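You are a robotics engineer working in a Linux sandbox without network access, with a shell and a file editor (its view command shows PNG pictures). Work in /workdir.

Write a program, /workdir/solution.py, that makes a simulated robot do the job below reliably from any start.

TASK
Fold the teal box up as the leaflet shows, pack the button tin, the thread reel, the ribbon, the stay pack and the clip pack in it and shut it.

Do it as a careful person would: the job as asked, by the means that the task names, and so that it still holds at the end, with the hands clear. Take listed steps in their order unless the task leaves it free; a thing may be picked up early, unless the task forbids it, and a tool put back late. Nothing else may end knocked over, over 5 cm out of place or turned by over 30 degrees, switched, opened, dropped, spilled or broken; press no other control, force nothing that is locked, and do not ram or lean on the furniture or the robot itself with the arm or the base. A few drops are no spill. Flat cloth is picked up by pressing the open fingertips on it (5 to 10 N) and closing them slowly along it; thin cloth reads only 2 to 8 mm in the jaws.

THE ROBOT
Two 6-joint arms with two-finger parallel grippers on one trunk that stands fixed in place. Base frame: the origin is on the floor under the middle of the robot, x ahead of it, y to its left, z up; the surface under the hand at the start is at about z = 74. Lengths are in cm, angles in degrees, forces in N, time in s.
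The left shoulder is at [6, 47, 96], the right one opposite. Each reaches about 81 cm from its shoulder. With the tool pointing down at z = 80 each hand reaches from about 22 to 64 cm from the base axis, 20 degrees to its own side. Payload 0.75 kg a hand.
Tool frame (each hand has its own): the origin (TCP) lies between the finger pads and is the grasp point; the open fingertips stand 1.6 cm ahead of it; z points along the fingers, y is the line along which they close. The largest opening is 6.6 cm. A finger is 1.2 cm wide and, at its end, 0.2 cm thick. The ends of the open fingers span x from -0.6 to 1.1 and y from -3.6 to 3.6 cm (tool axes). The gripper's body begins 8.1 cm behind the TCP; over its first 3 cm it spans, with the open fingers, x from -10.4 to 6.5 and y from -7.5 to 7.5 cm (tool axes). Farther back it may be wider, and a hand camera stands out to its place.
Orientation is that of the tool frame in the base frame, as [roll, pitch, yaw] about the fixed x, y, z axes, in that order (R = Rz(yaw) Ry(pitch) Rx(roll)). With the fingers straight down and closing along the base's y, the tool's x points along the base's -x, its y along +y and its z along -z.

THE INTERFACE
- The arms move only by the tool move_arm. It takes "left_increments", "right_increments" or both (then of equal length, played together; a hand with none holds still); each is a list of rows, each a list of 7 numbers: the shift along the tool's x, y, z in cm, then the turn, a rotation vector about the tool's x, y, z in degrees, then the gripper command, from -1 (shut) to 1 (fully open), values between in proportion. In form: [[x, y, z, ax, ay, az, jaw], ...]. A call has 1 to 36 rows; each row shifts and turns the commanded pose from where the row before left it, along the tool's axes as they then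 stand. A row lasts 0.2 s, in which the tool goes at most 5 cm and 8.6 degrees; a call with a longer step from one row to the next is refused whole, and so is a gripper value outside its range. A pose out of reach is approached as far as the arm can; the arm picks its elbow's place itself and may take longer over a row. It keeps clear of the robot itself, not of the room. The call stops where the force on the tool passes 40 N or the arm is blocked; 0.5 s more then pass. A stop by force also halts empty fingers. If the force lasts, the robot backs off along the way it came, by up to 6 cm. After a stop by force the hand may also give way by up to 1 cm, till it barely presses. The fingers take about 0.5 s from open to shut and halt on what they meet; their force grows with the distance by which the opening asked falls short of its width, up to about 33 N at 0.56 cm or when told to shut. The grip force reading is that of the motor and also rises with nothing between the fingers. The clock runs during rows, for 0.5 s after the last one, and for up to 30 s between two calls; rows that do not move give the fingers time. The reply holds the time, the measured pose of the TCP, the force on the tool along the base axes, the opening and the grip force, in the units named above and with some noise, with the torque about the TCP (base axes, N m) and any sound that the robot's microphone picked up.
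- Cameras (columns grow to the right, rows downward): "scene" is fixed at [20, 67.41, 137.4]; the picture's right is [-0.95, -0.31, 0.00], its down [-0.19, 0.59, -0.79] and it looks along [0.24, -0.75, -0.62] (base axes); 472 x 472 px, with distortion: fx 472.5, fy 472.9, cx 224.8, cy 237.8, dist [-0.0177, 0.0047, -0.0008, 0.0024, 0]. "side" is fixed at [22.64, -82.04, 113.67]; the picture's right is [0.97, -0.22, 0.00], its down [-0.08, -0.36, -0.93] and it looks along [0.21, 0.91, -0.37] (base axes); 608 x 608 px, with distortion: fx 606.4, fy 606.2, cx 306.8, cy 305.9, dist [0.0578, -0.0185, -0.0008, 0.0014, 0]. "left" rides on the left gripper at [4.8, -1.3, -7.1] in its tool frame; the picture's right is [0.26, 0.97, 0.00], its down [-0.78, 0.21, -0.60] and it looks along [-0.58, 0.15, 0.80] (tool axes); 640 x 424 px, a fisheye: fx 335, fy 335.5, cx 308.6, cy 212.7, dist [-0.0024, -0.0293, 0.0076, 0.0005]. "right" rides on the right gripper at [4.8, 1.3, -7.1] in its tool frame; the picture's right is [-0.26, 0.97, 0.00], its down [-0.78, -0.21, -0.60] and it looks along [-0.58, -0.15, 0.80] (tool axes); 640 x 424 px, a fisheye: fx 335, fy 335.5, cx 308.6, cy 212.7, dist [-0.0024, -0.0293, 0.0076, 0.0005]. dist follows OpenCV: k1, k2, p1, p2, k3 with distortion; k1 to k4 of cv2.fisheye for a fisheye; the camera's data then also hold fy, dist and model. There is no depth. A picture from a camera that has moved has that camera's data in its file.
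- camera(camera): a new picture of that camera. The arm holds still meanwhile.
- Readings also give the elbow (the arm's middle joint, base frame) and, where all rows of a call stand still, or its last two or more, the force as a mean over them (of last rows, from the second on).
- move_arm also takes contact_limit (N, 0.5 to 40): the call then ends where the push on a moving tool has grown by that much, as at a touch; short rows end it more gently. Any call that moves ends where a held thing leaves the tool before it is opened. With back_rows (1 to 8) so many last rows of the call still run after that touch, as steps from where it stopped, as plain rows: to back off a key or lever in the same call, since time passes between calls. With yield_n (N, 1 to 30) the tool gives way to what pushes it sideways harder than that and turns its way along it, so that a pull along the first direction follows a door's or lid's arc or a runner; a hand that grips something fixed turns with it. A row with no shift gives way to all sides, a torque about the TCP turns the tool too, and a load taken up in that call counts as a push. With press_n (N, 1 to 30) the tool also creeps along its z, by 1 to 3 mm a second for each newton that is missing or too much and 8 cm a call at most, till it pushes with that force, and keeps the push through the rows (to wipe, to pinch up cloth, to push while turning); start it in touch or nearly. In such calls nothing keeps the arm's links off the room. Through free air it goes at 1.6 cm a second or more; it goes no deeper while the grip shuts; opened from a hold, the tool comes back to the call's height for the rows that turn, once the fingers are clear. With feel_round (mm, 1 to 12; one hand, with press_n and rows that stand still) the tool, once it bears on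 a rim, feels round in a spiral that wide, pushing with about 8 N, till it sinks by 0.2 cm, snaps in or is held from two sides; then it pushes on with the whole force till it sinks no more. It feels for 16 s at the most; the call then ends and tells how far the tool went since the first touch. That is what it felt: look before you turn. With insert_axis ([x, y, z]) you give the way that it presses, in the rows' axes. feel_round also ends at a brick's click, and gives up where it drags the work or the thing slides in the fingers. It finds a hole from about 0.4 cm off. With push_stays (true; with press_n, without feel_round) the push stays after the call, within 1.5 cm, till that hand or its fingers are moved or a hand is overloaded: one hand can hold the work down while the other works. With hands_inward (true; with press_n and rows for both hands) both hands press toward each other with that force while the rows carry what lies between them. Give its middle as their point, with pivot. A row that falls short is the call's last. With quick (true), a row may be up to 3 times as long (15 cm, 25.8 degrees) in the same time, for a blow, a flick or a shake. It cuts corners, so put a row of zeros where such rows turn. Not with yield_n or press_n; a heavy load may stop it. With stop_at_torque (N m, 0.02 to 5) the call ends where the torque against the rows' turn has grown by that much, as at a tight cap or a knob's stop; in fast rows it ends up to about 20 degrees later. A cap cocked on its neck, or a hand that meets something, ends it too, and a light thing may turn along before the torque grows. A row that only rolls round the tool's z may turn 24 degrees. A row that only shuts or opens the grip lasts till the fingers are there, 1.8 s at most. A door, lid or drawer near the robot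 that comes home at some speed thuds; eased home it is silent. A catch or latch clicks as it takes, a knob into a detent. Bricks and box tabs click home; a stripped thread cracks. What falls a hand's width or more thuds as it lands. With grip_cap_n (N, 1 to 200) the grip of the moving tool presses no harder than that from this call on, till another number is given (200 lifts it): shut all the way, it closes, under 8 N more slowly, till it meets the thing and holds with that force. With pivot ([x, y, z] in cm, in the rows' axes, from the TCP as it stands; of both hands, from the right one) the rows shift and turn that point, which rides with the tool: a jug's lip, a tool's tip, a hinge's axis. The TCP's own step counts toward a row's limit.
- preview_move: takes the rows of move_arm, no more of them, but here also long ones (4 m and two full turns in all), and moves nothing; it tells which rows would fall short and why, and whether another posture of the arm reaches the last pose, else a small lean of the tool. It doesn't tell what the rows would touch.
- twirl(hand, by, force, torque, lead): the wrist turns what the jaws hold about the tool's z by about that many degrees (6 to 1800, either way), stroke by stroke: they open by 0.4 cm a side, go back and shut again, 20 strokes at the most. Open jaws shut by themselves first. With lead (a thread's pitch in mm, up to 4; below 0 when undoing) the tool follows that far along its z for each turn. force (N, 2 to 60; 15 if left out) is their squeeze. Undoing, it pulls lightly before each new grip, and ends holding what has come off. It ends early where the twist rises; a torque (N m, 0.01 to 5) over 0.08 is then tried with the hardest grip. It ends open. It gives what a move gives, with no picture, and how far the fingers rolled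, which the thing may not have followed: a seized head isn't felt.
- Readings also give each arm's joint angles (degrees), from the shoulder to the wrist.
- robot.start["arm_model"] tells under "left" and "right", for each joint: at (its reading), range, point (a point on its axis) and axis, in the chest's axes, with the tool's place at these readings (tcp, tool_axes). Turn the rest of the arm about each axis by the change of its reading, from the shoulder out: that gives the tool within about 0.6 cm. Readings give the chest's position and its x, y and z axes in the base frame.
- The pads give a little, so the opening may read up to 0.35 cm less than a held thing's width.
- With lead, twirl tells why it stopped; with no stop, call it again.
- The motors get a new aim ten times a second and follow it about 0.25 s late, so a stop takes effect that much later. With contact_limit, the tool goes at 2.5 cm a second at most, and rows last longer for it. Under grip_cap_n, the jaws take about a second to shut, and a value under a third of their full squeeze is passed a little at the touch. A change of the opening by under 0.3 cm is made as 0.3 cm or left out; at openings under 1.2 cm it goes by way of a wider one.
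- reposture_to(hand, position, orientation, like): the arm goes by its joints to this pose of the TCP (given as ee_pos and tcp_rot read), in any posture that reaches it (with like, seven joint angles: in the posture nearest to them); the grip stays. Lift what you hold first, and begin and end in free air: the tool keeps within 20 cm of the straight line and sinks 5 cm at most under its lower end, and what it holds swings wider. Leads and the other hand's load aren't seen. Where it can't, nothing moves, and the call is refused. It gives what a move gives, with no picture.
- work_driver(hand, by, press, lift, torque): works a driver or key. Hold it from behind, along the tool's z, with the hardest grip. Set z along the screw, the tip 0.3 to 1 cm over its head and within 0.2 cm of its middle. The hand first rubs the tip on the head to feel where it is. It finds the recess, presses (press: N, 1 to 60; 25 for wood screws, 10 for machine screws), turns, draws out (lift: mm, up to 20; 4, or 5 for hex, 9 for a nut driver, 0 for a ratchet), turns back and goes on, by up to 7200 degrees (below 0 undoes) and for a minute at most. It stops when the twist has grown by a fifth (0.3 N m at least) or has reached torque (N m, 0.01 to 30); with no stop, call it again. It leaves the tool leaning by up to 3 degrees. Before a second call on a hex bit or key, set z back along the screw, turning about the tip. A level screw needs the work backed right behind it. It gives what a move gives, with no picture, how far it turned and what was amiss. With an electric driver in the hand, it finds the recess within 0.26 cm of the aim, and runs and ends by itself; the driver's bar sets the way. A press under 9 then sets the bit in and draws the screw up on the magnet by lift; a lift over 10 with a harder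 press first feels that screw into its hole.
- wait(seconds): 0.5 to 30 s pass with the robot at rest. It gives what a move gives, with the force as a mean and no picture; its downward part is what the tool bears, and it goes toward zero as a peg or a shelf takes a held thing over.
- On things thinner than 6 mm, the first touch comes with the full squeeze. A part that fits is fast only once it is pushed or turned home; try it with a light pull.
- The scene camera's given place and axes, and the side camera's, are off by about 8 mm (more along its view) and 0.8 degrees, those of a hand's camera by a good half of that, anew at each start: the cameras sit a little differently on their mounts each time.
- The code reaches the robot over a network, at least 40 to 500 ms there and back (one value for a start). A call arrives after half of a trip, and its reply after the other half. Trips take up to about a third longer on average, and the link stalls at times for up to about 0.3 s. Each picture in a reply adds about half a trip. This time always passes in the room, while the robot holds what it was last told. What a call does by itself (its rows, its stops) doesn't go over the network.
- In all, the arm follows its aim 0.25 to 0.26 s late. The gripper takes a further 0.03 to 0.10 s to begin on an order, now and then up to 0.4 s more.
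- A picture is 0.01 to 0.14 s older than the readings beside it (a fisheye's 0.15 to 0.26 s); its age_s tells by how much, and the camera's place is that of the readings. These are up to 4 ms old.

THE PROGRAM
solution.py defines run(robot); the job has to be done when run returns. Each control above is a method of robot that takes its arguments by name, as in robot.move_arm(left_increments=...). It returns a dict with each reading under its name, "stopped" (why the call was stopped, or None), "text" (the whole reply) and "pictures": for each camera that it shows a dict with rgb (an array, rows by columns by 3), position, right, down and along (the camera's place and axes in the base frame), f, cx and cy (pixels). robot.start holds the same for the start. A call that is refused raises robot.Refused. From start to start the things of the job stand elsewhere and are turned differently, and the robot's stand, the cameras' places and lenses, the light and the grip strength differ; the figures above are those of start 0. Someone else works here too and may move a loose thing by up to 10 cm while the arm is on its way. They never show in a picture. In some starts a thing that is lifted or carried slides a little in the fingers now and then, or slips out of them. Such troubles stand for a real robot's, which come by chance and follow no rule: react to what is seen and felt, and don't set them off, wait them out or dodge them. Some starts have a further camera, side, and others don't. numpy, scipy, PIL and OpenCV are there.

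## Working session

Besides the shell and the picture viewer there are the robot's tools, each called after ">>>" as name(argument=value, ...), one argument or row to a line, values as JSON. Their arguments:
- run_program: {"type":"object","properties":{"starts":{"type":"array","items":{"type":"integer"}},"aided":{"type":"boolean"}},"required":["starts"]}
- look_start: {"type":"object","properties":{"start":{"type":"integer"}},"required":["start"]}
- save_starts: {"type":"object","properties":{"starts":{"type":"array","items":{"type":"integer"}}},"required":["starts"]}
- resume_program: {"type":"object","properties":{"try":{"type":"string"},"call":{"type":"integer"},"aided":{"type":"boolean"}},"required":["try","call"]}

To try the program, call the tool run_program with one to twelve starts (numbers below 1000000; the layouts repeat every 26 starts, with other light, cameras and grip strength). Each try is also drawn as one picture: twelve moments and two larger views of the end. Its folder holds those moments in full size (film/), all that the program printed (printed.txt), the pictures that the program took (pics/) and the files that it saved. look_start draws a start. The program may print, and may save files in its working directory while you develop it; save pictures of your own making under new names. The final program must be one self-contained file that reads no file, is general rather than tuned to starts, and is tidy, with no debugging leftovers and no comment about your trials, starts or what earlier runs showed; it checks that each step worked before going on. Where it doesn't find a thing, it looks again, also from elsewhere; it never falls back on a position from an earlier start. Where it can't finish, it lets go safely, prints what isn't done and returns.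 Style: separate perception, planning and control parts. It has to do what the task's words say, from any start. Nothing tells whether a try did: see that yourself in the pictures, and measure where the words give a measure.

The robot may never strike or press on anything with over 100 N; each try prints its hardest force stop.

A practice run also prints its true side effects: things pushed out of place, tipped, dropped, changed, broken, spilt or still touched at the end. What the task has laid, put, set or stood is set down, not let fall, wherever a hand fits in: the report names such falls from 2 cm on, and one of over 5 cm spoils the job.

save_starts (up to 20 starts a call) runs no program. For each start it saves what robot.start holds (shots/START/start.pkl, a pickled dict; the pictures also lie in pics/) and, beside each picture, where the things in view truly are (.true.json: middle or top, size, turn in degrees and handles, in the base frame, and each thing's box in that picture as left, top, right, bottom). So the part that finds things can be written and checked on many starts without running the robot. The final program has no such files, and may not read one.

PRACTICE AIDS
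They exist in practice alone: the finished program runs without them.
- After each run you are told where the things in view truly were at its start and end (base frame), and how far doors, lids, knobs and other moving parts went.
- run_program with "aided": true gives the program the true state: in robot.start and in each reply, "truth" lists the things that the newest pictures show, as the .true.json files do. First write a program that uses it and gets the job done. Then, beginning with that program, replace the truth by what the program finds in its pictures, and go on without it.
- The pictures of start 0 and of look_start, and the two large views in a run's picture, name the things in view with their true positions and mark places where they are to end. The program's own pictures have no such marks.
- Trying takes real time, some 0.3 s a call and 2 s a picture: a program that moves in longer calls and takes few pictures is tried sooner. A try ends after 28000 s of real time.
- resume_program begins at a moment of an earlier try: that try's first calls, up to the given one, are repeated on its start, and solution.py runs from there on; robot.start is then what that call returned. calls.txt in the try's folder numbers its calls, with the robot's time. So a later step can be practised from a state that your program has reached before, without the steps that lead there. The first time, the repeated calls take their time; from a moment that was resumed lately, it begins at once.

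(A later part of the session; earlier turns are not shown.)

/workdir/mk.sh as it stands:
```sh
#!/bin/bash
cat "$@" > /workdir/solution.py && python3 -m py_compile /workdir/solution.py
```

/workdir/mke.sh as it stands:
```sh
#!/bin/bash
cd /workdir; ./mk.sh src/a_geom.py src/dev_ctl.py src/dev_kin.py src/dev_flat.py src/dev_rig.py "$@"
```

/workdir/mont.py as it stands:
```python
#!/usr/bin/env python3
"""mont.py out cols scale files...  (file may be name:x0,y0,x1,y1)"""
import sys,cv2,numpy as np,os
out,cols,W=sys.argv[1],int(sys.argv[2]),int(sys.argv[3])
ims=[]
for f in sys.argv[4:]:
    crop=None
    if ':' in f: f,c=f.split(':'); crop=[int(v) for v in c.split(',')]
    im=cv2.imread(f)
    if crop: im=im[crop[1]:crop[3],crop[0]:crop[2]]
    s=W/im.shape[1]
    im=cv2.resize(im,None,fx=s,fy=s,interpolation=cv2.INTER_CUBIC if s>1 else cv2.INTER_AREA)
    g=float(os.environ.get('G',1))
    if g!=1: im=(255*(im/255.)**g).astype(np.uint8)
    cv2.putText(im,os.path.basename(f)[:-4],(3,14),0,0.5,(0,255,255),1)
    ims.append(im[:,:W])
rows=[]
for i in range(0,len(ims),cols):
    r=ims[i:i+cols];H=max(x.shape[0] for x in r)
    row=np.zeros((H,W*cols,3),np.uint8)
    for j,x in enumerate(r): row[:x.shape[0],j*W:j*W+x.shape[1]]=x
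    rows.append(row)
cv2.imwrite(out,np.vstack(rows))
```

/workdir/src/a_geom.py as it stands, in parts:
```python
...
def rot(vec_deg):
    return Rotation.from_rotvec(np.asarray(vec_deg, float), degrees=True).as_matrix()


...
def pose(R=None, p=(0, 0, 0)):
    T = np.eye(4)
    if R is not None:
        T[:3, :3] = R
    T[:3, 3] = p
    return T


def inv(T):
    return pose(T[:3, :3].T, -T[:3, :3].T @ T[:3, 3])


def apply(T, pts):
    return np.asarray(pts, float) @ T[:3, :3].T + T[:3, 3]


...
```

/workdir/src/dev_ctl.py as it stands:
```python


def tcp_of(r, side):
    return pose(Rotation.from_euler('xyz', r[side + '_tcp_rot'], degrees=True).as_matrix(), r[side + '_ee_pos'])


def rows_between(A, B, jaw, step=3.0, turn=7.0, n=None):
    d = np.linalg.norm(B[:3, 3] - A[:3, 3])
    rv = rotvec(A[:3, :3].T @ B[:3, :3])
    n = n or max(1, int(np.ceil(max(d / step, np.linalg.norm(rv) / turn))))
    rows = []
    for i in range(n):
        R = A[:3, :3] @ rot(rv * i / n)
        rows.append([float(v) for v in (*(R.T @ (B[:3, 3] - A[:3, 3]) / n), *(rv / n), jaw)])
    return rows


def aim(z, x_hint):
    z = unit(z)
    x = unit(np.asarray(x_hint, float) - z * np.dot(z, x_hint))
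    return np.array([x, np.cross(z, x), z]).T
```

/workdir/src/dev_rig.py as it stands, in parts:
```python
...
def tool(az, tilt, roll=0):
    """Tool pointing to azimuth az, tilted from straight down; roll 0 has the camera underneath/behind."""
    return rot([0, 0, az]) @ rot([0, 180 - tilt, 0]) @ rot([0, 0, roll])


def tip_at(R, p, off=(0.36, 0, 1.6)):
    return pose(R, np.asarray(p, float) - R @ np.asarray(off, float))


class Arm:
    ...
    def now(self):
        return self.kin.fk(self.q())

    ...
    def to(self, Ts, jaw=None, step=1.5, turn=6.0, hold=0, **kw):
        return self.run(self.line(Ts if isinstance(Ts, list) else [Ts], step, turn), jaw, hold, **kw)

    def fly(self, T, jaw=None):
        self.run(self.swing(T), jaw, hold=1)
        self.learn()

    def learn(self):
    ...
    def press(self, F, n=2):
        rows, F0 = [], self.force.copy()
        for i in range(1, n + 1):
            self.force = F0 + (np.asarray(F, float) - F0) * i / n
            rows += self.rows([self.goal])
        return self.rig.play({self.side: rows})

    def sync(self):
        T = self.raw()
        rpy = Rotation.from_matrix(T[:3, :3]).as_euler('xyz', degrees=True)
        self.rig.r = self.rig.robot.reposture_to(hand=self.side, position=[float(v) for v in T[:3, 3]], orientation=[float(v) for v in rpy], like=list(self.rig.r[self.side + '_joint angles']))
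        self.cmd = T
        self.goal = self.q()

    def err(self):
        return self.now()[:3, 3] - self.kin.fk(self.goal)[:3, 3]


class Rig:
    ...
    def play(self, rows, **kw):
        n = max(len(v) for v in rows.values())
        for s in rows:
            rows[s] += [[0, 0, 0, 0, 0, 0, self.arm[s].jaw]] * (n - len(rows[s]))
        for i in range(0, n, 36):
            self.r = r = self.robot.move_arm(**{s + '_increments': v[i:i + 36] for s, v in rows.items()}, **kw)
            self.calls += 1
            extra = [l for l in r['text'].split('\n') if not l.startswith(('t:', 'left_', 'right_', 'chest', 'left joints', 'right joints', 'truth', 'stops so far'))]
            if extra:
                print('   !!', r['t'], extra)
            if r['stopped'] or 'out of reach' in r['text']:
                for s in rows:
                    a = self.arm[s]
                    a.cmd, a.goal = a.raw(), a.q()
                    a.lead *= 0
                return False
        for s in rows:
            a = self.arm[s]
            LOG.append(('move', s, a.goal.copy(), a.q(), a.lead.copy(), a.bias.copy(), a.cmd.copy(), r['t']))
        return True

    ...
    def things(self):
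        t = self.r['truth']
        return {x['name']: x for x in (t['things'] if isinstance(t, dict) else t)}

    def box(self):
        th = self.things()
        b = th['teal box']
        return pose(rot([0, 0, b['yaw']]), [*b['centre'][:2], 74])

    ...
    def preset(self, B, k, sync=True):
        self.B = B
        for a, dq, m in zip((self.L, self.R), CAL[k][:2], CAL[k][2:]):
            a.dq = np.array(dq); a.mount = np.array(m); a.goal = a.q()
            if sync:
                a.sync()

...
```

>>> run_program(
  starts=[1],
  aided=true,
)

```text
start 1: the program ran to its end; ended at 31 s after 19 calls; force stops 0; side effects: none; picture: runs/011_start1/film.png
truly, at the start (base frame, cm): teal box middle [39.9, 4.3, 74.1], turned -2.0 degrees; button tin middle [37.5, -25.6, 75.9], turned -111.0 degrees; teal box inside top [39.9, 4.5, 74.3], turned -2.0 degrees; thread reel middle [34.4, -33.7, 76.3], turned -111.0 degrees; ribbon middle [45.5, -28.7, 75.7], turned -111.0 degrees; stay pack middle [42.6, -36.6, 75.8], turned -21.0 degrees; clip pack middle [52.6, -33.8, 75.9], turned -111.0 degrees; teal box left front ear middle [27.6, -5.4, 74.1], turned to -0.0 degrees (shut 90.0, open 0.0); teal box left side middle [28.0, 4.7, 74.1], turned to 0.0 degrees (shut 90.0, open 0.0); teal box front wall middle [39.5, -5.6, 74.1], turned to -0.0 degrees (shut 90.0, open 0.0); teal box wall top middle [39.4, -8.2, 74.1], turned to -0.0 degrees (shut 90.0, open 0.0); teal box inner wall middle [39.3, -10.7, 74.1], turned to 0.0 degrees (shut 90.0, open 0.0); teal box left back ear middle [28.3, 14.6, 74.1], turned to 0.0 degrees (shut 90.0, open 0.0); trim board middle [44.0, -32.6, 74.4], turned -111.0 degrees; teal box back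 wall middle [40.2, 14.2, 74.1], turned to -0.0 degrees (shut 90.0, open 0.0); teal box right front ear middle [51.4, -6.3, 74.1], turned to -0.0 degrees (shut 90.0, open 0.0)
truly, at the end (base frame, cm): teal box middle [39.7, 3.6, 74.2], turned -3.0 degrees; button tin middle [37.5, -25.6, 75.9], turned -111.0 degrees; teal box inside top [39.7, 3.8, 74.3], turned -3.0 degrees; thread reel middle [34.4, -33.7, 76.3], turned -111.0 degrees; ribbon middle [45.5, -28.7, 75.7], turned -111.0 degrees; stay pack middle [42.6, -36.6, 75.8], turned -21.0 degrees; clip pack middle [52.6, -33.8, 75.9], turned -111.0 degrees; teal box left side middle [27.8, 4.2, 74.3], turned to 2.7 degrees (shut 90.0, open 0.0); teal box left back ear middle [28.4, 14.1, 74.3], turned to 0.0 degrees (shut 90.0, open 0.0); teal box left front ear middle [27.3, -5.9, 74.3], turned to 0.0 degrees (shut 90.0, open 0.0); teal box back wall middle [40.2, 13.5, 74.2], turned to -0.0 degrees (shut 90.0, open 0.0); teal box front wall middle [39.2, -6.3, 74.2], turned to 0.1 degrees (shut 90.0, open 0.0); teal box wall top middle [39.0, -8.9, 74.2], turned to 0.0 degrees (shut 90.0, open 0.0); teal box inner wall middle [38.9, -11.4, 74.2], turned to 0.0 degrees (shut 90.0, open 0.0); teal box left lid wing middle [29.9, 23.8, 74.2], turned to 0.0 degrees (shut 90.0, open 0.0); teal box lid middle [40.7, 22.9, 74.2], turned to 0.0 degrees (shut 90.0, open 0.0)
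truly, parts that move: teal box left front ear turns from 90 (shut) to 0 (open) degrees: -0 at the start, -0 to -0 on the way, 0 at the end; teal box left side turns from 90 (shut) to 0 (open) degrees: 0 at the start, 0 to 14.6 on the way, 2.7 at the end; teal box front wall turns from 90 (shut) to 0 (open) degrees: -0 at the start, -0 to 0.1 on the way, 0.1 at the end; teal box wall top turns from 90 (shut) to 0 (open) degrees: -0 at the start, -0 to -0 on the way, 0 at the end; teal box inner wall turns from 90 (shut) to 0 (open) degrees: 0 at the start, 0 to 0 on the way, 0 at the end; teal box left back ear turns from 90 (shut) to 0 (open) degrees: 0 at the start, 0 to 0 on the way, 0 at the end; teal box back wall turns from 90 (shut) to 0 (open) degrees: -0 at the start, -0 to -0 on the way, -0 at the end; teal box right front ear turns from 90 (shut) to 0 (open) degrees: -0 at the start, -0 to -0 on the way, -0 at the end
above in [-8.84  0.2   0.9 ] out [-14.75   0.21   0.72] [0.0, -0.0] [39.9, 4.3, 74.1] -2.0 0 5.91 0.1
down in [-8.71  0.17  0.29] out [-14.58   0.17   0.07] [0.0, 0.0] [39.9, 4.3, 74.1] -2.0 0 5.87 0.0
press in [-8.68  0.14  0.27] out [-14.54   0.13   0.03] [0.0, 0.0] [39.9, 4.3, 74.1] -2.0 0 5.87 0.0
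close in [-8.71  0.14  0.29] out [-14.09   0.14   0.08] [0.2, 0.0] [39.8, 4.3, 74.1] -2.0 0 5.38 7.1
a 2 in [-8.69  0.11  0.28] out [-14.07   0.11   0.43] [4.9, 0.0] [39.9, 4.3, 74.1] -2.0 0 5.38 7.2
a 6 in [-8.71  0.14  0.29] out [-14.04   0.14   0.8 ] [9.6, 0.0] [39.9, 4.3, 74.1] -2.0 0 5.35 6.9
a 10 in [-8.73  0.14  0.3 ] out [-13.96   0.14   1.2 ] [14.6, 0.0] [39.9, 4.3, 74.1] -2.0 0 5.31 6.6
a 15 in [-9.1   0.17  0.31] out [-12.45   0.16   1.17] [2.7, 0.0] [39.5, 4.3, 74.1] -2.0 0 3.46 0.1
a 20 in [-10.27   0.41   0.35] out [-11.33   0.4    0.72] [2.7, 0.0] [38.5, 4.4, 74.1] -3.0 0 1.12 0.1
a 30 in [-11.11   0.62   0.4 ] out [-11.11   0.62   0.4 ] [2.7, 0.0] [38.2, 4.4, 74.2] -4.0 0 0.0 1.7
a 40 in [-10.81   0.64   0.59] out [-10.81   0.64   0.59] [2.7, 0.0] [38.2, 4.4, 74.2] -4.0 0 0.0 2.4
open in [-9.24 -0.21  0.37] out [-13.99  -0.24   4.42] [2.7, 0.0] [39.4, 3.6, 74.1] -3.0 0 6.24 0.0
back in [-8.72 -0.16  5.67] out [-14.41  -0.16   8.95] [2.7, 0.0] [39.7, 3.6, 74.2] -3.0 0 6.57 0.1
later in [-8.72 -0.15  5.64] out [-14.42  -0.14   8.93] [2.7, 0.0] [39.7, 3.6, 74.2] -3.0 0 6.57 0.0
```

```bash
cd /workdir && cat > exp/e7.py <<'E'

def work(g):
    L, R = g.L, g.R
    B = pose(rot([0, 0, -2.07]), [39.86, 4.31, 74])
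    g.preset(B, 1)
    at = lambda Rm, p, off=(0.36, 0, 1.6): B @ tip_at(Rm, p, off)
    R0 = tool(-90, 0, 0)
    sg = 1 if (R0 @ [0, 1, 0])[0] > 0 else -1      # inner finger is on +x
    def tips():
        w = g.r['left_width']; T = inv(g.B) @ L.now()
        return apply(T, [0.36, sg * w / 2, 1.6]), apply(T, [0.36, -sg * w / 2, 1.6])
    def say(t):
        th = g.things(); i, o = tips(); an = th['teal box left side']['now']
        d = o - [-9.65, 0, 0.15]; c, s = np.cos(np.radians(an)), np.sin(np.radians(an))
        print(t, i[[0, 2]], o[[0, 2]], an, 'rel %.2f %.2f' % (-d[0] * c + d[2] * s, d[0] * s + d[2] * c), th['teal box']['centre'][:2], th['teal box']['tilt'], g.r['left_width'], g.r['left_gripper_force'])
    y = 0
    w = 5.7
    off = (0.36, sg * w / 2, 1.6)
    Ra = lambda a: rot([0, a, 0]) @ R0
    x = -9.1
    L.fly(at(Ra(-2), (x, y, 4), off), w / 3.3 - 1)
    L.to(at(Ra(-2), (x, y, 0.9), off), step=0.7); L.learn()
    L.to(at(Ra(-2), (x, y, 0.3), off), step=0.3)
    L.press([0, 0, -12]); say('press')
    off1 = (0.36, sg * 5.1 / 2, 1.6)
    L.to(at(Ra(-2), (x, y, 0.3), off1), -1, hold=5, grip_cap_n=10); say('close')
    L.to(at(Ra(9), (x, y, 0.3), off1), turn=2); say('a 9')
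    L.to(at(Ra(9), (x, y, 0.3), off), w / 3.3 - 1, hold=2); say('open')
    L.to(at(Ra(-3), (x, y, 0.3), off), turn=2); say('down')
    L.to(at(Ra(-3), (x, y, 0.3), off1), -1, hold=5, grip_cap_n=14); say('close')
    for a in (5, 10, 14, 18, 22, 26, 30, 35, 40, 45):
        L.to(at(Ra(a), (x, y, 0.3), off1), turn=2); say('a %d' % a)
        if g.r['left_width'] < 4.3: break
    L.to(at(Ra(a), (x, y, 0.3), (0.36, sg * 3.3, 1.6)), 1, hold=2); say('open')
    L.force *= 0
    L.to(at(Ra(a), (x, y, 1.5), (0.36, sg * 3.3, 1.6))); say('back')
    g.r = g.robot.wait(seconds=3); say('later')
E
./mke.sh exp/e7.py
```

```text
(no output)
```

>>> run_program(
  starts=[1],
  aided=true,
)

```text
start 1: the program ran to its end; ended at 32 s after 18 calls; force stops 0; side effects: none; picture: runs/012_start1/film.png
truly, at the start (base frame, cm): teal box middle [39.9, 4.3, 74.1], turned -2.0 degrees; button tin middle [37.5, -25.6, 75.9], turned -111.0 degrees; teal box inside top [39.9, 4.5, 74.3], turned -2.0 degrees; thread reel middle [34.4, -33.7, 76.3], turned -111.0 degrees; ribbon middle [45.5, -28.7, 75.7], turned -111.0 degrees; stay pack middle [42.6, -36.6, 75.8], turned -21.0 degrees; clip pack middle [52.6, -33.8, 75.9], turned -111.0 degrees; teal box left front ear middle [27.6, -5.4, 74.1], turned to -0.0 degrees (shut 90.0, open 0.0); teal box left side middle [28.0, 4.7, 74.1], turned to 0.0 degrees (shut 90.0, open 0.0); teal box front wall middle [39.5, -5.6, 74.1], turned to -0.0 degrees (shut 90.0, open 0.0); teal box wall top middle [39.4, -8.2, 74.1], turned to -0.0 degrees (shut 90.0, open 0.0); teal box inner wall middle [39.3, -10.7, 74.1], turned to 0.0 degrees (shut 90.0, open 0.0); teal box left back ear middle [28.3, 14.6, 74.1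], turned to 0.0 degrees (shut 90.0, open 0.0); trim board middle [44.0, -32.6, 74.4], turned -111.0 degrees; teal box back wall middle [40.2, 14.2, 74.1], turned to -0.0 degrees (shut 90.0, open 0.0); teal box right front ear middle [51.4, -6.3, 74.1], turned to -0.0 degrees (shut 90.0, open 0.0)
truly, at the end (base frame, cm): teal box middle [40.4, 4.1, 74.2], turned -2.0 degrees; button tin middle [37.5, -25.6, 75.9], turned -111.0 degrees; teal box inside top [40.4, 4.2, 74.3], turned -2.0 degrees; thread reel middle [34.4, -33.7, 76.3], turned -111.0 degrees; ribbon middle [45.5, -28.7, 75.7], turned -111.0 degrees; stay pack middle [42.6, -36.6, 75.8], turned -21.0 degrees; clip pack middle [52.6, -33.8, 75.9], turned -111.0 degrees; teal box left side middle [28.5, 4.4, 74.3], turned to 4.5 degrees (shut 90.0, open 0.0); teal box left back ear middle [28.8, 14.2, 74.3], turned to 0.0 degrees (shut 90.0, open 0.0); teal box left front ear middle [28.3, -5.8, 74.3], turned to 0.0 degrees (shut 90.0, open 0.0); teal box front wall middle [40.2, -5.9, 74.2], turned to 0.0 degrees (shut 90.0, open 0.0); teal box back wall middle [40.7, 14.0, 74.2], turned to -0.0 degrees (shut 90.0, open 0.0); teal box wall top middle [40.1, -8.5, 74.2], turned to -0.0 degrees (shut 90.0, open 0.0); teal box inner wall middle [40.0, -11.0, 74.2], turned to -0.0 degrees (shut 90.0, open 0.0); teal box left lid wing middle [30.1, 24.0, 74.2], turned to 0.0 degrees (shut 90.0, open 0.0); teal box lid middle [41.0, 23.4, 74.2], turned to 0.0 degrees (shut 90.0, open 0.0)
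truly, parts that move: teal box left front ear turns from 90 (shut) to 0 (open) degrees: -0 at the start, -0 to -0 on the way, 0 at the end; teal box left side turns from 90 (shut) to 0 (open) degrees: 0 at the start, 0 to 20.2 on the way, 4.5 at the end; teal box front wall turns from 90 (shut) to 0 (open) degrees: -0 at the start, -0 to -0 on the way, 0 at the end; teal box wall top turns from 90 (shut) to 0 (open) degrees: -0 at the start, -0 to -0 on the way, -0 at the end; teal box inner wall turns from 90 (shut) to 0 (open) degrees: 0 at the start, 0 to 0 on the way, -0 at the end; teal box left back ear turns from 90 (shut) to 0 (open) degrees: 0 at the start, 0 to 0 on the way, 0 at the end; teal box back wall turns from 90 (shut) to 0 (open) degrees: -0 at the start, -0 to -0 on the way, -0 at the end; teal box right front ear turns from 90 (shut) to 0 (open) degrees: -0 at the start, -0 to -0 on the way, -0 at the end
press [-9.11  0.25] [-14.79   0.04] 0.0 rel 5.14 -0.11 [39.9, 4.2] 0 5.68 0.0
close [-9.14  0.29] [-14.06   0.11] 0.2 rel 4.41 -0.05 [39.9, 4.2] 0 4.92 7.8
a 9 [-9.14  0.31] [-13.93   1.06] 12.3 rel 4.37 -0.03 [39.9, 4.2] 0 4.85 8.4
open [-9.03  0.31] [-14.57   1.18] 0.0 rel 4.92 1.03 [40.0, 4.2] 0 5.61 0.0
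down [-9.04  0.28] [-14.71  -0.02] 0.0 rel 5.06 -0.17 [40.0, 4.2] 0 5.68 0.1
close [-9.56  0.27] [-14.1    0.03] 0.2 rel 4.45 -0.13 [39.8, 4.2] 0 4.55 12.1
a 5 [-9.54  0.29] [-14.05   0.68] 8.5 rel 4.43 -0.13 [39.8, 4.2] 0 4.52 12.5
a 10 [-9.57  0.27] [-13.99   1.04] 13.5 rel 4.43 -0.15 [39.8, 4.2] 0 4.49 12.5
a 14 [-9.55  0.3 ] [-13.91   1.36] 17.4 rel 4.43 -0.12 [39.8, 4.2] 0 4.49 11.7
a 18 [-9.74  0.31] [-13.79   1.62] 20.2 rel 4.39 -0.05 [39.9, 4.1] 0 4.26 12.2
open [-9.12  0.31] [-15.35   2.25] 4.5 rel 5.85 1.65 [40.5, 4.0] 0 6.53 0.1
back [-9.23  1.51] [-15.52   3.51] 4.5 rel 6.12 2.89 [40.4, 4.1] 0 6.6 0.0
later [-9.25  1.51] [-15.54   3.51] 4.5 rel 6.14 2.89 [40.4, 4.1] 0 6.6 0.0
```

```bash
cd /workdir && cat > exp/e7.py <<'E'

def work(g):
    L, R = g.L, g.R
    B = pose(rot([0, 0, -2.07]), [39.86, 4.31, 74])
    g.preset(B, 1)
    at = lambda Rm, p, off=(0.36, 0, 1.6): B @ tip_at(Rm, p, off)
    R0 = tool(-90, 0, 0)
    sg = 1 if (R0 @ [0, 1, 0])[0] > 0 else -1      # inner finger is on +x
    def tips():
        w = g.r['left_width']; T = inv(g.box()) @ L.now()
        return apply(T, [0.36, sg * w / 2, 1.6]), apply(T, [0.36, -sg * w / 2, 1.6])
    def say(t):
        th = g.things(); i, o = tips(); an = th['teal box left side']['now']
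        d = o - [-9.65, 0, 0.15]; c, s = np.cos(np.radians(an)), np.sin(np.radians(an))
        print(t, i[[0, 2]], an, 'rel %.2f %.2f' % (-d[0] * c + d[2] * s, d[0] * s + d[2] * c), th['teal box']['centre'][:2], th['teal box']['tilt'], g.r['left_width'], g.r['left_gripper_force'])
    y = 0
    offw = lambda w: (0.36, sg * w / 2, 1.6)
    Ra = lambda a: rot([0, a, 0]) @ R0
    x = -8.2
    L.fly(at(Ra(-2), (x, y, 4), offw(6.6)), 1)
    L.to(at(Ra(-2), (x, y, 0.9), offw(6.6)), step=0.7); L.learn()
    L.to(at(Ra(-2), (x, y, 0.3), offw(6.6)), step=0.3)
    L.press([0, 0, -18]); say('press')
    L.to(at(Ra(-2), (x, y, 0.3), offw(6)), -1, hold=5, grip_cap_n=11); say('close')
    for a in (10, 15, 20, 25, 30, 35):
        L.to(at(Ra(a), (x, y, 0.3), offw(g.r['left_width'] - 0.07)), turn=2); say('a %d' % a)
        if g.r['left_width'] < 4.3: break
    L.to(at(Ra(a), (x, y, 0.3), offw(6.6)), 1, hold=2); say('open')
    for k in range(2):
        L.press([0, 0, -8])
        L.to(at(Ra(-2), (x, y, 0.3), offw(6.6)), turn=4); say('down')
        L.press([0, 0, -18])
        for w in np.arange(6, 0.5, -0.7):
            L.to(at(Ra(-2), (x, y, 0.3), offw(w)), w / 3.3 - 1, hold=1); say('w %.1f' % w)
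            if g.r['left_gripper_force'] > 6: break
        for a in (15, 30):
            L.to(at(Ra(a), (x, y, 0.3), offw(g.r['left_width'] - 0.07)), -1, turn=2); say('a %d' % a)
        L.press([0, 0, 0])
        L.to(at(Ra(a), (x, y, 0.6), offw(g.r['left_width'])))
        L.to(at(Ra(a), (x, y, 0.6), offw(6.6)), 1, hold=2); say('open')
    g.r = g.robot.wait(seconds=3); say('later')
E
./mke.sh exp/e7.py
```

```text
(no output)
```

>>> run_program(
  starts=[1],
  aided=true,
)

```text
start 1: the program ran to its end; ended at 69 s after 39 calls; force stops 0; side effects: trim box left side is still touched; picture: runs/013_start1/film.png
truly, at the start (base frame, cm): teal box middle [39.9, 4.3, 74.1], turned -2.0 degrees; button tin middle [37.5, -25.6, 75.9], turned -111.0 degrees; teal box inside top [39.9, 4.5, 74.3], turned -2.0 degrees; thread reel middle [34.4, -33.7, 76.3], turned -111.0 degrees; ribbon middle [45.5, -28.7, 75.7], turned -111.0 degrees; stay pack middle [42.6, -36.6, 75.8], turned -21.0 degrees; clip pack middle [52.6, -33.8, 75.9], turned -111.0 degrees; teal box left front ear middle [27.6, -5.4, 74.1], turned to -0.0 degrees (shut 90.0, open 0.0); teal box left side middle [28.0, 4.7, 74.1], turned to 0.0 degrees (shut 90.0, open 0.0); teal box front wall middle [39.5, -5.6, 74.1], turned to -0.0 degrees (shut 90.0, open 0.0); teal box wall top middle [39.4, -8.2, 74.1], turned to -0.0 degrees (shut 90.0, open 0.0); teal box inner wall middle [39.3, -10.7, 74.1], turned to 0.0 degrees (shut 90.0, open 0.0); teal box left back ear middle [28.3, 14.6, 74.1], turned to 0.0 degrees (shut 90.0, open 0.0); trim board middle [44.0, -32.6, 74.4], turned -111.0 degrees; teal box back wall middle [40.2, 14.2, 74.1], turned to -0.0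 degrees (shut 90.0, open 0.0); teal box right front ear middle [51.4, -6.3, 74.1], turned to -0.0 degrees (shut 90.0, open 0.0)
truly, at the end (base frame, cm): teal box middle [41.7, 3.7, 74.2], turned -1.0 degrees; button tin middle [37.5, -25.6, 75.9], turned -111.0 degrees; teal box inside top [41.8, 3.9, 74.3], turned -1.0 degrees; thread reel middle [34.4, -33.7, 76.3], turned -111.0 degrees; ribbon middle [45.5, -28.7, 75.7], turned -111.0 degrees; stay pack middle [42.6, -36.6, 75.8], turned -21.0 degrees; clip pack middle [52.6, -33.8, 75.9], turned -111.0 degrees; teal box left side middle [30.2, 4.0, 75.3], turned to 31.4 degrees (shut 90.0, open 0.0); teal box left back ear middle [30.4, 13.8, 75.3], turned to 0.0 degrees (shut 90.0, open 0.0); teal box left front ear middle [29.9, -6.2, 75.3], turned to 0.0 degrees (shut 90.0, open 0.0); teal box back wall middle [42.0, 13.6, 74.1], turned to -0.0 degrees (shut 90.0, open 0.0); teal box front wall middle [41.5, -6.2, 74.2], turned to 0.0 degrees (shut 90.0, open 0.0); teal box wall top middle [41.5, -8.8, 74.2], turned to -0.0 degrees (shut 90.0, open 0.0); teal box left lid wing middle [31.3, 23.6, 74.2], turned to 0.1 degrees (shut 90.0, open 0.0); teal box inner wall middle [41.4, -11.4, 74.2], turned to -0.0 degrees (shut 90.0, open 0.0); teal box lid middle [42.2, 23.0, 74.1], turned to 0.0 degrees (shut 90.0, open 0.0)
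truly, parts that move: teal box left front ear turns from 90 (shut) to 0 (open) degrees: -0 at the start, -0 to -0 on the way, 0 at the end; teal box left side turns from 90 (shut) to 0 (open) degrees: 0 at the start, 0 to 64.1 on the way, 31.4 at the end; teal box front wall turns from 90 (shut) to 0 (open) degrees: -0 at the start, -0 to 0.1 on the way, 0 at the end; teal box wall top turns from 90 (shut) to 0 (open) degrees: -0 at the start, -0 to -0 on the way, -0 at the end; teal box inner wall turns from 90 (shut) to 0 (open) degrees: 0 at the start, 0 to 0 on the way, -0 at the end; teal box left back ear turns from 90 (shut) to 0 (open) degrees: 0 at the start, 0 to 0 on the way, 0 at the end; teal box back wall turns from 90 (shut) to 0 (open) degrees: -0 at the start, -0 to 0.1 on the way, -0 at the end; teal box right front ear turns from 90 (shut) to 0 (open) degrees: -0 at the start, -0 to -0 on the way, -0 at the end
press [-8.23  0.28] 0.0 rel 5.17 -0.12 [39.9, 4.3] 0 6.6 0.0
close [-8.17  0.27] 0.5 rel 4.39 -0.13 [39.8, 4.3] 0 5.87 10.2
a 10 [-8.18  0.29] 16.2 rel 4.37 -0.11 [39.8, 4.3] 0 5.78 10.0
a 15 [-8.17  0.3 ] 22.3 rel 4.37 -0.09 [39.8, 4.3] 0 5.74 10.7
a 20 [-8.15  0.32] 28.7 rel 4.37 -0.06 [39.8, 4.3] 0 5.68 10.4
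a 25 [-8.17  0.32] 35.0 rel 4.36 -0.07 [39.8, 4.3] 0 5.58 10.9
a 30 [-8.17  0.34] 41.4 rel 4.37 -0.03 [39.8, 4.3] 0 5.48 9.1
a 35 [-8.52  0.35] 19.1 rel 2.31 1.45 [39.7, 4.3] 0 3.43 0.1
open [-8.47  0.36] 19.1 rel 5.11 2.21 [39.9, 4.0] 0 6.37 0.1
down [-8.55  0.29] 19.1 rel 5.13 -1.88 [40.1, 4.0] 0 6.57 0.1
w 6.0 [-8.46  0.27] 19.1 rel 4.47 -1.68 [39.9, 4.1] 0 5.97 0.0
w 5.3 [-8.51  0.27] 19.1 rel 3.85 -1.42 [39.9, 4.1] 0 5.25 0.3
w 4.6 [-8.48  0.27] 19.3 rel 3.79 -1.41 [39.9, 4.1] 0 5.21 9.8
a 15 [-8.48  0.32] 41.2 rel 3.69 -1.32 [39.9, 4.1] 0 4.98 10.0
a 30 [-8.63  0.35] 59.1 rel 3.60 -1.28 [39.9, 4.0] 0 4.55 9.7
open [-9.8   0.62] 27.3 rel 6.91 0.66 [41.4, 3.9] 0 6.57 0.1
down [-9.71  0.32] 26.4 rel 5.91 -2.99 [41.4, 3.9] 0 6.57 0.1
w 6.0 [-9.67  0.24] 24.5 rel 5.31 -2.55 [41.3, 3.9] 0 5.87 0.1
w 5.3 [-9.66  0.26] 24.4 rel 4.93 -2.34 [41.3, 3.9] 0 5.45 0.1
w 4.6 [-9.58  0.25] 24.4 rel 4.05 -1.91 [41.2, 3.9] 0 4.55 0.1
w 3.9 [-9.59  0.26] 24.4 rel 3.59 -1.67 [41.2, 3.9] 0 4.03 0.1
w 3.2 [-9.6   0.27] 24.7 rel 3.48 -1.61 [41.2, 3.9] 0 3.89 10.2
a 15 [-9.64  0.31] 41.4 rel 3.44 -1.58 [41.2, 3.8] 0 3.76 9.0
a 30 [-9.61  0.33] 56.6 rel 3.41 -1.58 [41.2, 3.8] 0 3.7 9.6
open [-9.9   0.52] 31.4 rel 7.00 -0.02 [41.7, 3.7] 0 6.6 0.1
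later [-9.9   0.52] 31.4 rel 7.00 -0.02 [41.7, 3.7] 0 6.6 0.1
```

```bash
cd /workdir && tail -3 runs/013_start1/calls.txt | cut -c1-200; cat > exp/e8.py <<'E'

def work(g):
    L, R = g.L, g.R
    B = g.box()
    g.preset(B, 1, sync=False)
    T = L.now(); T[2, 3] += 8; L.to(T)
    L.sync(); R.sync()
    at = lambda Rm, p, off=(0.36, 0, 1.6): B @ tip_at(Rm, p, off)
    ang = lambda: g.things()['teal box left side']['now']
    Rr = tool(70, 45, 0)
    R.fly(at(Rr, (3, -3, 5)), -1)
    R.to([at(Rr, (3, -3, 0.7))], step=0.7)
    R.press([0, 0, -14])
    Rl = tool(-20, 40, 90)
    arc = lambda a, r, d: (-9.65 - r * np.cos(np.radians(a)) - d * np.sin(np.radians(a)), 0, 0.15 + r * np.sin(np.radians(a)) - d * np.cos(np.radians(a)))
    L.to(at(Rl, (-16, 0, 8)), -1)
    L.to(at(Rl, (-16, 0, 1.3)))
    L.to(at(Rl, arc(30, 3.5, 0.6)), step=0.7); print('start', ang())
    a0 = 30
    for top, hold in ((90, 0), (90, 10), (120, 0), (150, 0), (150, 10), (172, 0)):
        L.to([at(Rl, arc(a, 3.5, 0.3)) for a in np.linspace(a0, top, 14)], step=0.7, hold=2)
        m = ang()
        if hold:
            g.r = g.robot.wait(seconds=hold)
        e = L.err()
        a0 = 0.5 * top - 15
        L.to([at(Rl, arc(a, 3.5, 0.5)) for a in np.linspace(top, a0, 14)], step=0.7)
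        k = ang()
        g.r = g.robot.wait(seconds=5)
        print(top, hold, 'max', m, 'kept', k, ang(), e, g.things()['teal box']['centre'], g.things()['teal box']['yaw'])
E
./mke.sh exp/e8.py
```

```text
37 63.6 s move_arm
38 65.0 s move_arm
39 68.7 s wait
```

>>> resume_program(
  try="013_start1",
  call=39,
  aided=true,
)

```text
start 1: the program ran to its end; ended at 168 s after 29 calls; force stops 0; side effects: trim box is still touched; picture: runs/014_start1/film.png
truly, at the start (base frame, cm): teal box middle [39.9, 4.3, 74.1], turned -2.0 degrees; button tin middle [37.5, -25.6, 75.9], turned -111.0 degrees; teal box inside top [39.9, 4.5, 74.3], turned -2.0 degrees; thread reel middle [34.4, -33.7, 76.3], turned -111.0 degrees; ribbon middle [45.5, -28.7, 75.7], turned -111.0 degrees; stay pack middle [42.6, -36.6, 75.8], turned -21.0 degrees; clip pack middle [52.6, -33.8, 75.9], turned -111.0 degrees; teal box left front ear middle [27.6, -5.4, 74.1], turned to -0.0 degrees (shut 90.0, open 0.0); teal box left side middle [28.0, 4.7, 74.1], turned to 0.0 degrees (shut 90.0, open 0.0); teal box front wall middle [39.5, -5.6, 74.1], turned to -0.0 degrees (shut 90.0, open 0.0); teal box wall top middle [39.4, -8.2, 74.1], turned to -0.0 degrees (shut 90.0, open 0.0); teal box inner wall middle [39.3, -10.7, 74.1], turned to 0.0 degrees (shut 90.0, open 0.0); teal box left back ear middle [28.3, 14.6, 74.1], turned to 0.0 degrees (shut 90.0, open 0.0); trim board middle [44.0, -32.6, 74.4], turned -111.0 degrees; teal box back wall middle [40.2, 14.2, 74.1], turned to -0.0 degrees (shut 90.0, open 0.0); teal box right front ear middle [51.4, -6.3, 74.1], turned to -0.0 degrees (shut 90.0, open 0.0)
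truly, at the end (base frame, cm): teal box middle [41.8, 3.7, 74.1], turned -1.0 degrees; button tin middle [37.5, -25.6, 75.9], turned -111.0 degrees; teal box inside top [41.8, 3.9, 74.3], turned -1.0 degrees; thread reel middle [34.4, -33.7, 76.3], turned -111.0 degrees; ribbon middle [45.5, -28.7, 75.7], turned -111.0 degrees; stay pack middle [42.6, -36.6, 75.8], turned -21.0 degrees; clip pack middle [52.6, -33.8, 75.9], turned -111.0 degrees; teal box left side middle [30.2, 4.0, 75.3], turned to 31.4 degrees (shut 90.0, open 0.0); teal box front wall middle [41.6, -6.2, 74.2], turned to 0.0 degrees (shut 90.0, open 0.0); teal box wall top middle [41.5, -8.8, 74.2], turned to -0.0 degrees (shut 90.0, open 0.0); teal box right side middle [53.7, 3.5, 74.2], turned to 0.2 degrees (shut 90.0, open 0.0); teal box left front ear middle [30.0, -6.2, 75.3], turned to 0.0 degrees (shut 90.0, open 0.0); teal box left back ear middle [30.4, 13.9, 75.3], turned to 0.0 degrees (shut 90.0, open 0.0); teal box right front ear middle [53.4, -6.7, 74.2], turned to 0.0 degrees (shut 90.0, open 0.0); teal box inner wall middle [41.4, -11.3, 74.2], turned to -0.0 degrees (shut 90.0, open 0.0); teal box back wall middle [42.0, 13.7, 74.1], turned to 0.0 degrees (shut 90.0, open 0.0)
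truly, parts that move: teal box left front ear turns from 90 (shut) to 0 (open) degrees: -0 at the start, -0 to -0 on the way, 0 at the end; teal box left side turns from 90 (shut) to 0 (open) degrees: 0 at the start, 0 to 64.1 on the way, 31.4 at the end; teal box front wall turns from 90 (shut) to 0 (open) degrees: -0 at the start, -0 to 0.1 on the way, 0 at the end; teal box wall top turns from 90 (shut) to 0 (open) degrees: -0 at the start, -0 to -0 on the way, -0 at the end; teal box inner wall turns from 90 (shut) to 0 (open) degrees: 0 at the start, 0 to 0 on the way, -0 at the end; teal box left back ear turns from 90 (shut) to 0 (open) degrees: 0 at the start, 0 to 0 on the way, 0 at the end; teal box back wall turns from 90 (shut) to 0 (open) degrees: -0 at the start, -0 to 0.1 on the way, 0 at the end; teal box right front ear turns from 90 (shut) to 0 (open) degrees: -0 at the start, -0 to -0 on the way, 0 at the end
ody; short by 1.1 cm and 1.0 degrees)"]
   !! 87.0 ["left hand out of reach, approached as far as the arm can: row 1 (row 1: the arm would meet the robot's body; short by 0.6 cm and 1.0 degrees)"]
start 31.4
   !! 87.9 ["left hand out of reach, approached as far as the arm can: row 1 (row 1: the arm would meet the robot's body; short by 0.6 cm and 1.0 degrees)"]
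   !! 89.1 ["left hand out of reach, approached as far as the arm can: row 2 (row 2: the arm would meet the robot's body; short by 0.6 cm and 0.0 degrees)"]
90 0 max 31.4 kept 31.4 31.4 [0. 0. 0.] [41.8, 3.7, 74.1] -1.0
   !! 95.8 ["left hand out of reach, approached as far as the arm can: row 1 (row 1: the arm would meet the robot's body; short by 0.6 cm and 1.0 degrees)"]
   !! 107.7 ["left hand out of reach, approached as far as the arm can: row 2 (row 2: the arm would meet the robot's body; short by 0.6 cm and 0.0 degrees)"]
90 10 max 31.4 kept 31.4 31.4 [-0.   -0.01  0.01] [41.8, 3.7, 74.1] -1.0
   !! 114.4 ["left hand out of reach, approached as far as the arm can: row 1 (row 1: the arm would meet the robot's body; short by 0.5 cm and 0.0 degrees)"]
   !! 115.5 ["left hand out of reach, approached as far as the arm can: row 2 (row 2: the arm would meet the robot's body; short by 0.3 cm and 0.0 degrees)"]
120 0 max 31.4 kept 31.4 31.4 [0. 0. 0.] [41.8, 3.7, 74.1] -1.0
   !! 122.2 ["left hand out of reach, approached as far as the arm can: row 1 (row 1: the arm would meet the robot's body; short by 0.5 cm and 0.0 degrees)"]
   !! 127.8 ["left hand out of reach, approached as far as the arm can: row 24 (row 24: the arm would meet the robot's body; short by 0.8 cm and 1.0 degrees)"]
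150 0 max 31.4 kept 31.4 31.4 [0. 0. 0.] [41.8, 3.7, 74.1] -1.0
   !! 134.5 ["left hand out of reach, approached as far as the arm can: row 1 (row 1: the arm would meet the robot's body; short by 0.4 cm and 0.0 degrees)"]
   !! 149.8 ["left hand out of reach, approached as far as the arm can: row 19 (row 19: the arm would meet the robot's body; short by 1.0 cm and 1.0 degrees)"]
150 10 max 31.4 kept 31.4 31.4 [0. 0. 0.] [41.8, 3.7, 74.1] -1.0
   !! 156.5 ["left hand out of reach, approached as far as the arm can: row 1 (row 1: the arm would meet the robot's body; short by 0.5 cm and 0.0 degrees)"]
   !! 161.7 ["left hand out of reach, approached as far as the arm can: row 22 (row 22: the arm would meet the robot's body; short by 0.8 cm and 1.0 degrees)"]
172 0 max 31.4 kept 31.4 31.4 [0. 0. 0.] [41.8, 3.7, 74.1] -1.0
```

```bash
cd /workdir && head -8 runs/014_start1/printed.txt | cut -c1-250; ./mont.py v/a.png 3 500 shots/0/pics/000_side.png shots/1/pics/000_side.png runs/014_start1/film/11*
```

```text
   !! 84.9 ["left hand out of reach, approached as far as the arm can: row 12 (row 12: the arm would meet the robot's body; short by 0.5 cm and 5.0 degrees)"]
   !! 86.0 ["left hand out of reach, approached as far as the arm can: row 2 (row 2: the arm would meet the robot's body; short by 1.1 cm and 1.0 degrees)"]
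   !! 87.0 ["left hand out of reach, approached as far as the arm can: row 1 (row 1: the arm would meet the robot's body; short by 0.6 cm and 1.0 degrees)"]
start 31.4
   !! 87.9 ["left hand out of reach, approached as far as the arm can: row 1 (row 1: the arm would meet the robot's body; short by 0.6 cm and 1.0 degrees)"]
   !! 89.1 ["left hand out of reach, approached as far as the arm can: row 2 (row 2: the arm would meet the robot's body; short by 0.6 cm and 0.0 degrees)"]
90 0 max 31.4 kept 31.4 31.4 [0. 0. 0.] [41.8, 3.7, 74.1] -1.0
   !! 95.8 ["left hand out of reach, approached as far as the arm can: row 1 (row 1: the arm would meet the robot's body; short by 0.6 cm and 1.0 degrees)"]
```

View /workdir/v/a.png

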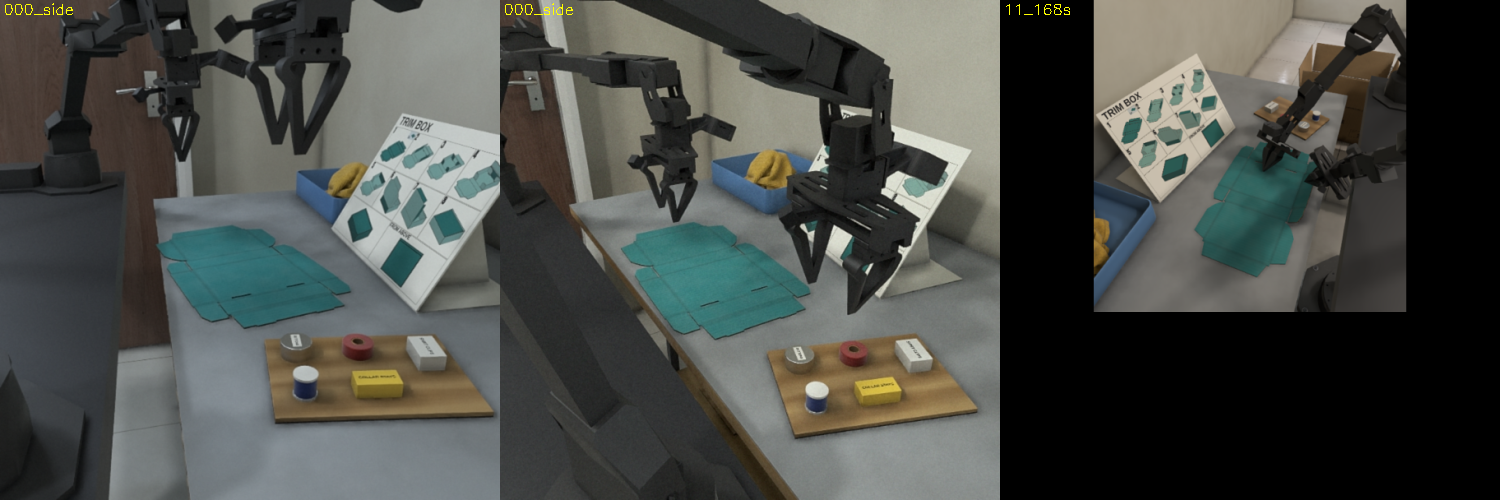

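```bash
cd /workdir && python3 - <<'E'
s=open('exp/e8.py').read()
s=s.replace("""    R.fly(at(Rr, (3, -3, 5)), -1)
    R.to([at(Rr, (3, -3, 0.7))], step=0.7)
    R.press([0, 0, -14])
""","""    R.fly(at(Rr, (0, -2, 5)), 1)
    R.to([at(Rr, (0, -2, 0.7))], step=0.7)
    R.press([0, 0, -6]); g.say('pressed', R)
    R.to([at(Rr, (5.5, -2, 0.7))], step=0.5); g.say('dragged', R)
    R.press([0, 0, -14])
    B = g.box()
""").replace("tool(-20, 40, 90)","tool(-20, 42, 0)")
open('exp/e8.py','w').write(s)
E
./mke.sh exp/e8.py
```

```text
(no output)
```

>>> resume_program(
  try="013_start1",
  call=39,
  aided=true,
)

```text
start 1: the program ran to its end; ended at 186 s after 31 calls; force stops 0; side effects: trim box is still touched; picture: runs/015_start1/film.png
truly, at the start (base frame, cm): teal box middle [39.9, 4.3, 74.1], turned -2.0 degrees; button tin middle [37.5, -25.6, 75.9], turned -111.0 degrees; teal box inside top [39.9, 4.5, 74.3], turned -2.0 degrees; thread reel middle [34.4, -33.7, 76.3], turned -111.0 degrees; ribbon middle [45.5, -28.7, 75.7], turned -111.0 degrees; stay pack middle [42.6, -36.6, 75.8], turned -21.0 degrees; clip pack middle [52.6, -33.8, 75.9], turned -111.0 degrees; teal box left front ear middle [27.6, -5.4, 74.1], turned to -0.0 degrees (shut 90.0, open 0.0); teal box left side middle [28.0, 4.7, 74.1], turned to 0.0 degrees (shut 90.0, open 0.0); teal box front wall middle [39.5, -5.6, 74.1], turned to -0.0 degrees (shut 90.0, open 0.0); teal box wall top middle [39.4, -8.2, 74.1], turned to -0.0 degrees (shut 90.0, open 0.0); teal box inner wall middle [39.3, -10.7, 74.1], turned to 0.0 degrees (shut 90.0, open 0.0); teal box left back ear middle [28.3, 14.6, 74.1], turned to 0.0 degrees (shut 90.0, open 0.0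); trim board middle [44.0, -32.6, 74.4], turned -111.0 degrees; teal box back wall middle [40.2, 14.2, 74.1], turned to -0.0 degrees (shut 90.0, open 0.0); teal box right front ear middle [51.4, -6.3, 74.1], turned to -0.0 degrees (shut 90.0, open 0.0)
truly, at the end (base frame, cm): teal box middle [42.1, 4.0, 74.1], turned -1.0 degrees; button tin middle [37.5, -25.6, 75.9], turned -111.0 degrees; teal box inside top [42.1, 4.1, 74.3], turned -1.0 degrees; thread reel middle [34.4, -33.7, 76.3], turned -111.0 degrees; ribbon middle [45.5, -28.7, 75.7], turned -111.0 degrees; stay pack middle [42.6, -36.6, 75.8], turned -21.0 degrees; clip pack middle [52.6, -33.8, 75.9], turned -111.0 degrees; teal box left side middle [30.4, 4.2, 75.1], turned to 24.1 degrees (shut 90.0, open 0.0); teal box right side middle [54.0, 3.7, 74.2], turned to 0.2 degrees (shut 90.0, open 0.0); teal box front wall middle [41.9, -6.0, 74.2], turned to 0.0 degrees (shut 90.0, open 0.0); teal box right front ear middle [53.8, -6.4, 74.2], turned to 0.0 degrees (shut 90.0, open 0.0); teal box wall top middle [41.9, -8.5, 74.2], turned to -0.0 degrees (shut 90.0, open 0.0); teal box left front ear middle [30.2, -6.0, 75.1], turned to -0.0 degrees (shut 90.0, open 0.0); teal box left back ear middle [30.6, 14.1, 75.1], turned to 0.0 degrees (shut 90.0, open 0.0); teal box inner wall middle [41.8, -11.1, 74.2], turned to -0.0 degrees (shut 90.0, open 0.0); teal box back wall middle [42.3, 13.9, 74.1], turned to 0.0 degrees (shut 90.0, open 0.0)
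truly, parts that move: teal box left front ear turns from 90 (shut) to 0 (open) degrees: -0 at the start, -0 to -0 on the way, -0 at the end; teal box left side turns from 90 (shut) to 0 (open) degrees: 0 at the start, 0 to 31.4 on the way, 24.1 at the end; teal box front wall turns from 90 (shut) to 0 (open) degrees: -0 at the start, -0 to -0 on the way, 0 at the end; teal box wall top turns from 90 (shut) to 0 (open) degrees: -0 at the start, -0 to -0 on the way, -0 at the end; teal box inner wall turns from 90 (shut) to 0 (open) degrees: 0 at the start, 0 to 0 on the way, -0 at the end; teal box left back ear turns from 90 (shut) to 0 (open) degrees: 0 at the start, 0 to 0 on the way, 0 at the end; teal box back wall turns from 90 (shut) to 0 (open) degrees: -0 at the start, -0 to -0 on the way, 0 at the end; teal box right front ear turns from 90 (shut) to 0 (open) degrees: -0 at the start, -0 to -0 on the way, 0 at the end
   !! 78.0 ['right hand out of reach, approached as far as the arm can: row 23 (row 23: the arm would meet the other arm; short by 1.1 cm and 2.0 degrees)']
   !! 78.9 ['right hand out of reach, approached as far as the arm can: row 1 (row 1: the arm would meet the other arm; short by 0.6 cm and 1.0 degrees)']
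   !! 79.9 ['right hand out of reach, approached as far as the arm can: row 1 (row 1: the arm would meet the other arm; short by 0.7 cm and 1.0 degrees)']
pressed t80 tip [-0.07 -2.47  5.83] err [0. 0. 0.] w 6.60 | box [41.7, 3.7, 74.2] -1.0 0 | LS31.4
dragged t84 tip [ 5.43 -1.93  0.76] err [-0.07  0.07  0.06] w 6.60 | box [42.1, 3.9, 74.1] -1.0 0 | LS31.4
   !! 90.2 ["left hand out of reach, approached as far as the arm can: row 2 (row 2: the arm would meet the robot's body; short by 1.2 cm and 0.0 degrees)"]
   !! 91.2 ["left hand out of reach, approached as far as the arm can: row 1 (row 1: the arm would meet the robot's body; short by 0.7 cm and 1.0 degrees)"]
start 31.4
   !! 92.1 ["left hand out of reach, approached as far as the arm can: row 1 (row 1: the arm would meet the robot's body; short by 0.7 cm and 1.0 degrees)"]
   !! 93.5 ["left hand out of reach, approached as far as the arm can: row 3 (row 3: the arm would meet the robot's body; short by 0.6 cm and 0.0 degrees)"]
90 0 max 31.4 kept 31.4 31.4 [0. 0. 0.] [42.1, 4.0, 74.1] -1.0
   !! 100.1 ["left hand out of reach, approached as far as the arm can: row 1 (row 1: the arm would meet the robot's body; short by 0.5 cm and 1.0 degrees)"]
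90 10 max 31.4 kept 22.8 22.8 [0. 0. 0.] [42.1, 4.0, 74.1] -1.0
120 0 max 24.1 kept 24.1 24.1 [ 0.23 -0.57  0.39] [42.1, 4.0, 74.1] -1.0
150 0 max 24.1 kept 24.1 24.1 [ 0.23 -0.61  0.52] [42.1, 4.0, 74.1] -1.0
150 10 max 24.1 kept 24.1 24.1 [ 0.32 -0.66  0.55] [42.1, 4.0, 74.1] -1.0
172 0 max 24.1 kept 24.1 24.1 [ 0.32 -0.64  0.48] [42.1, 4.0, 74.1] -1.0
```

```bash
cd /workdir && python3 - <<'E'
s=open('exp/e8.py').read()
s=s.replace("L.sync(); R.sync()","L.sync(); R.sync()\n    L.fly(pose(tool(-40, 30, 0), [33, 14, 88]), -1)").replace("L.to(at(Rl, (-16, 0, 8)), -1)","L.fly(at(Rl, (-16, 0, 8)), -1)").replace("(5.5, -2, 0.7)","(8, -2, 0.7)").replace("(0, -2, 0.7)","(2, -2, 0.7)").replace("(0, -2, 5)","(2, -2, 5)").replace("tool(-20, 42, 0)","tool(-15, 45, 0)")
open('exp/e8.py','w').write(s)
s=open('src/dev_rig.py').read()
s=s.replace("""                    a.lead *= 0
                return False""","""                    a.lead *= 0
                if 'out of reach' in r['text']:
                    raise ValueError('short')
                return False""")
open('src/dev_rig.py','w').write(s)
E
./mke.sh exp/e8.py
```

```text
(no output)
```

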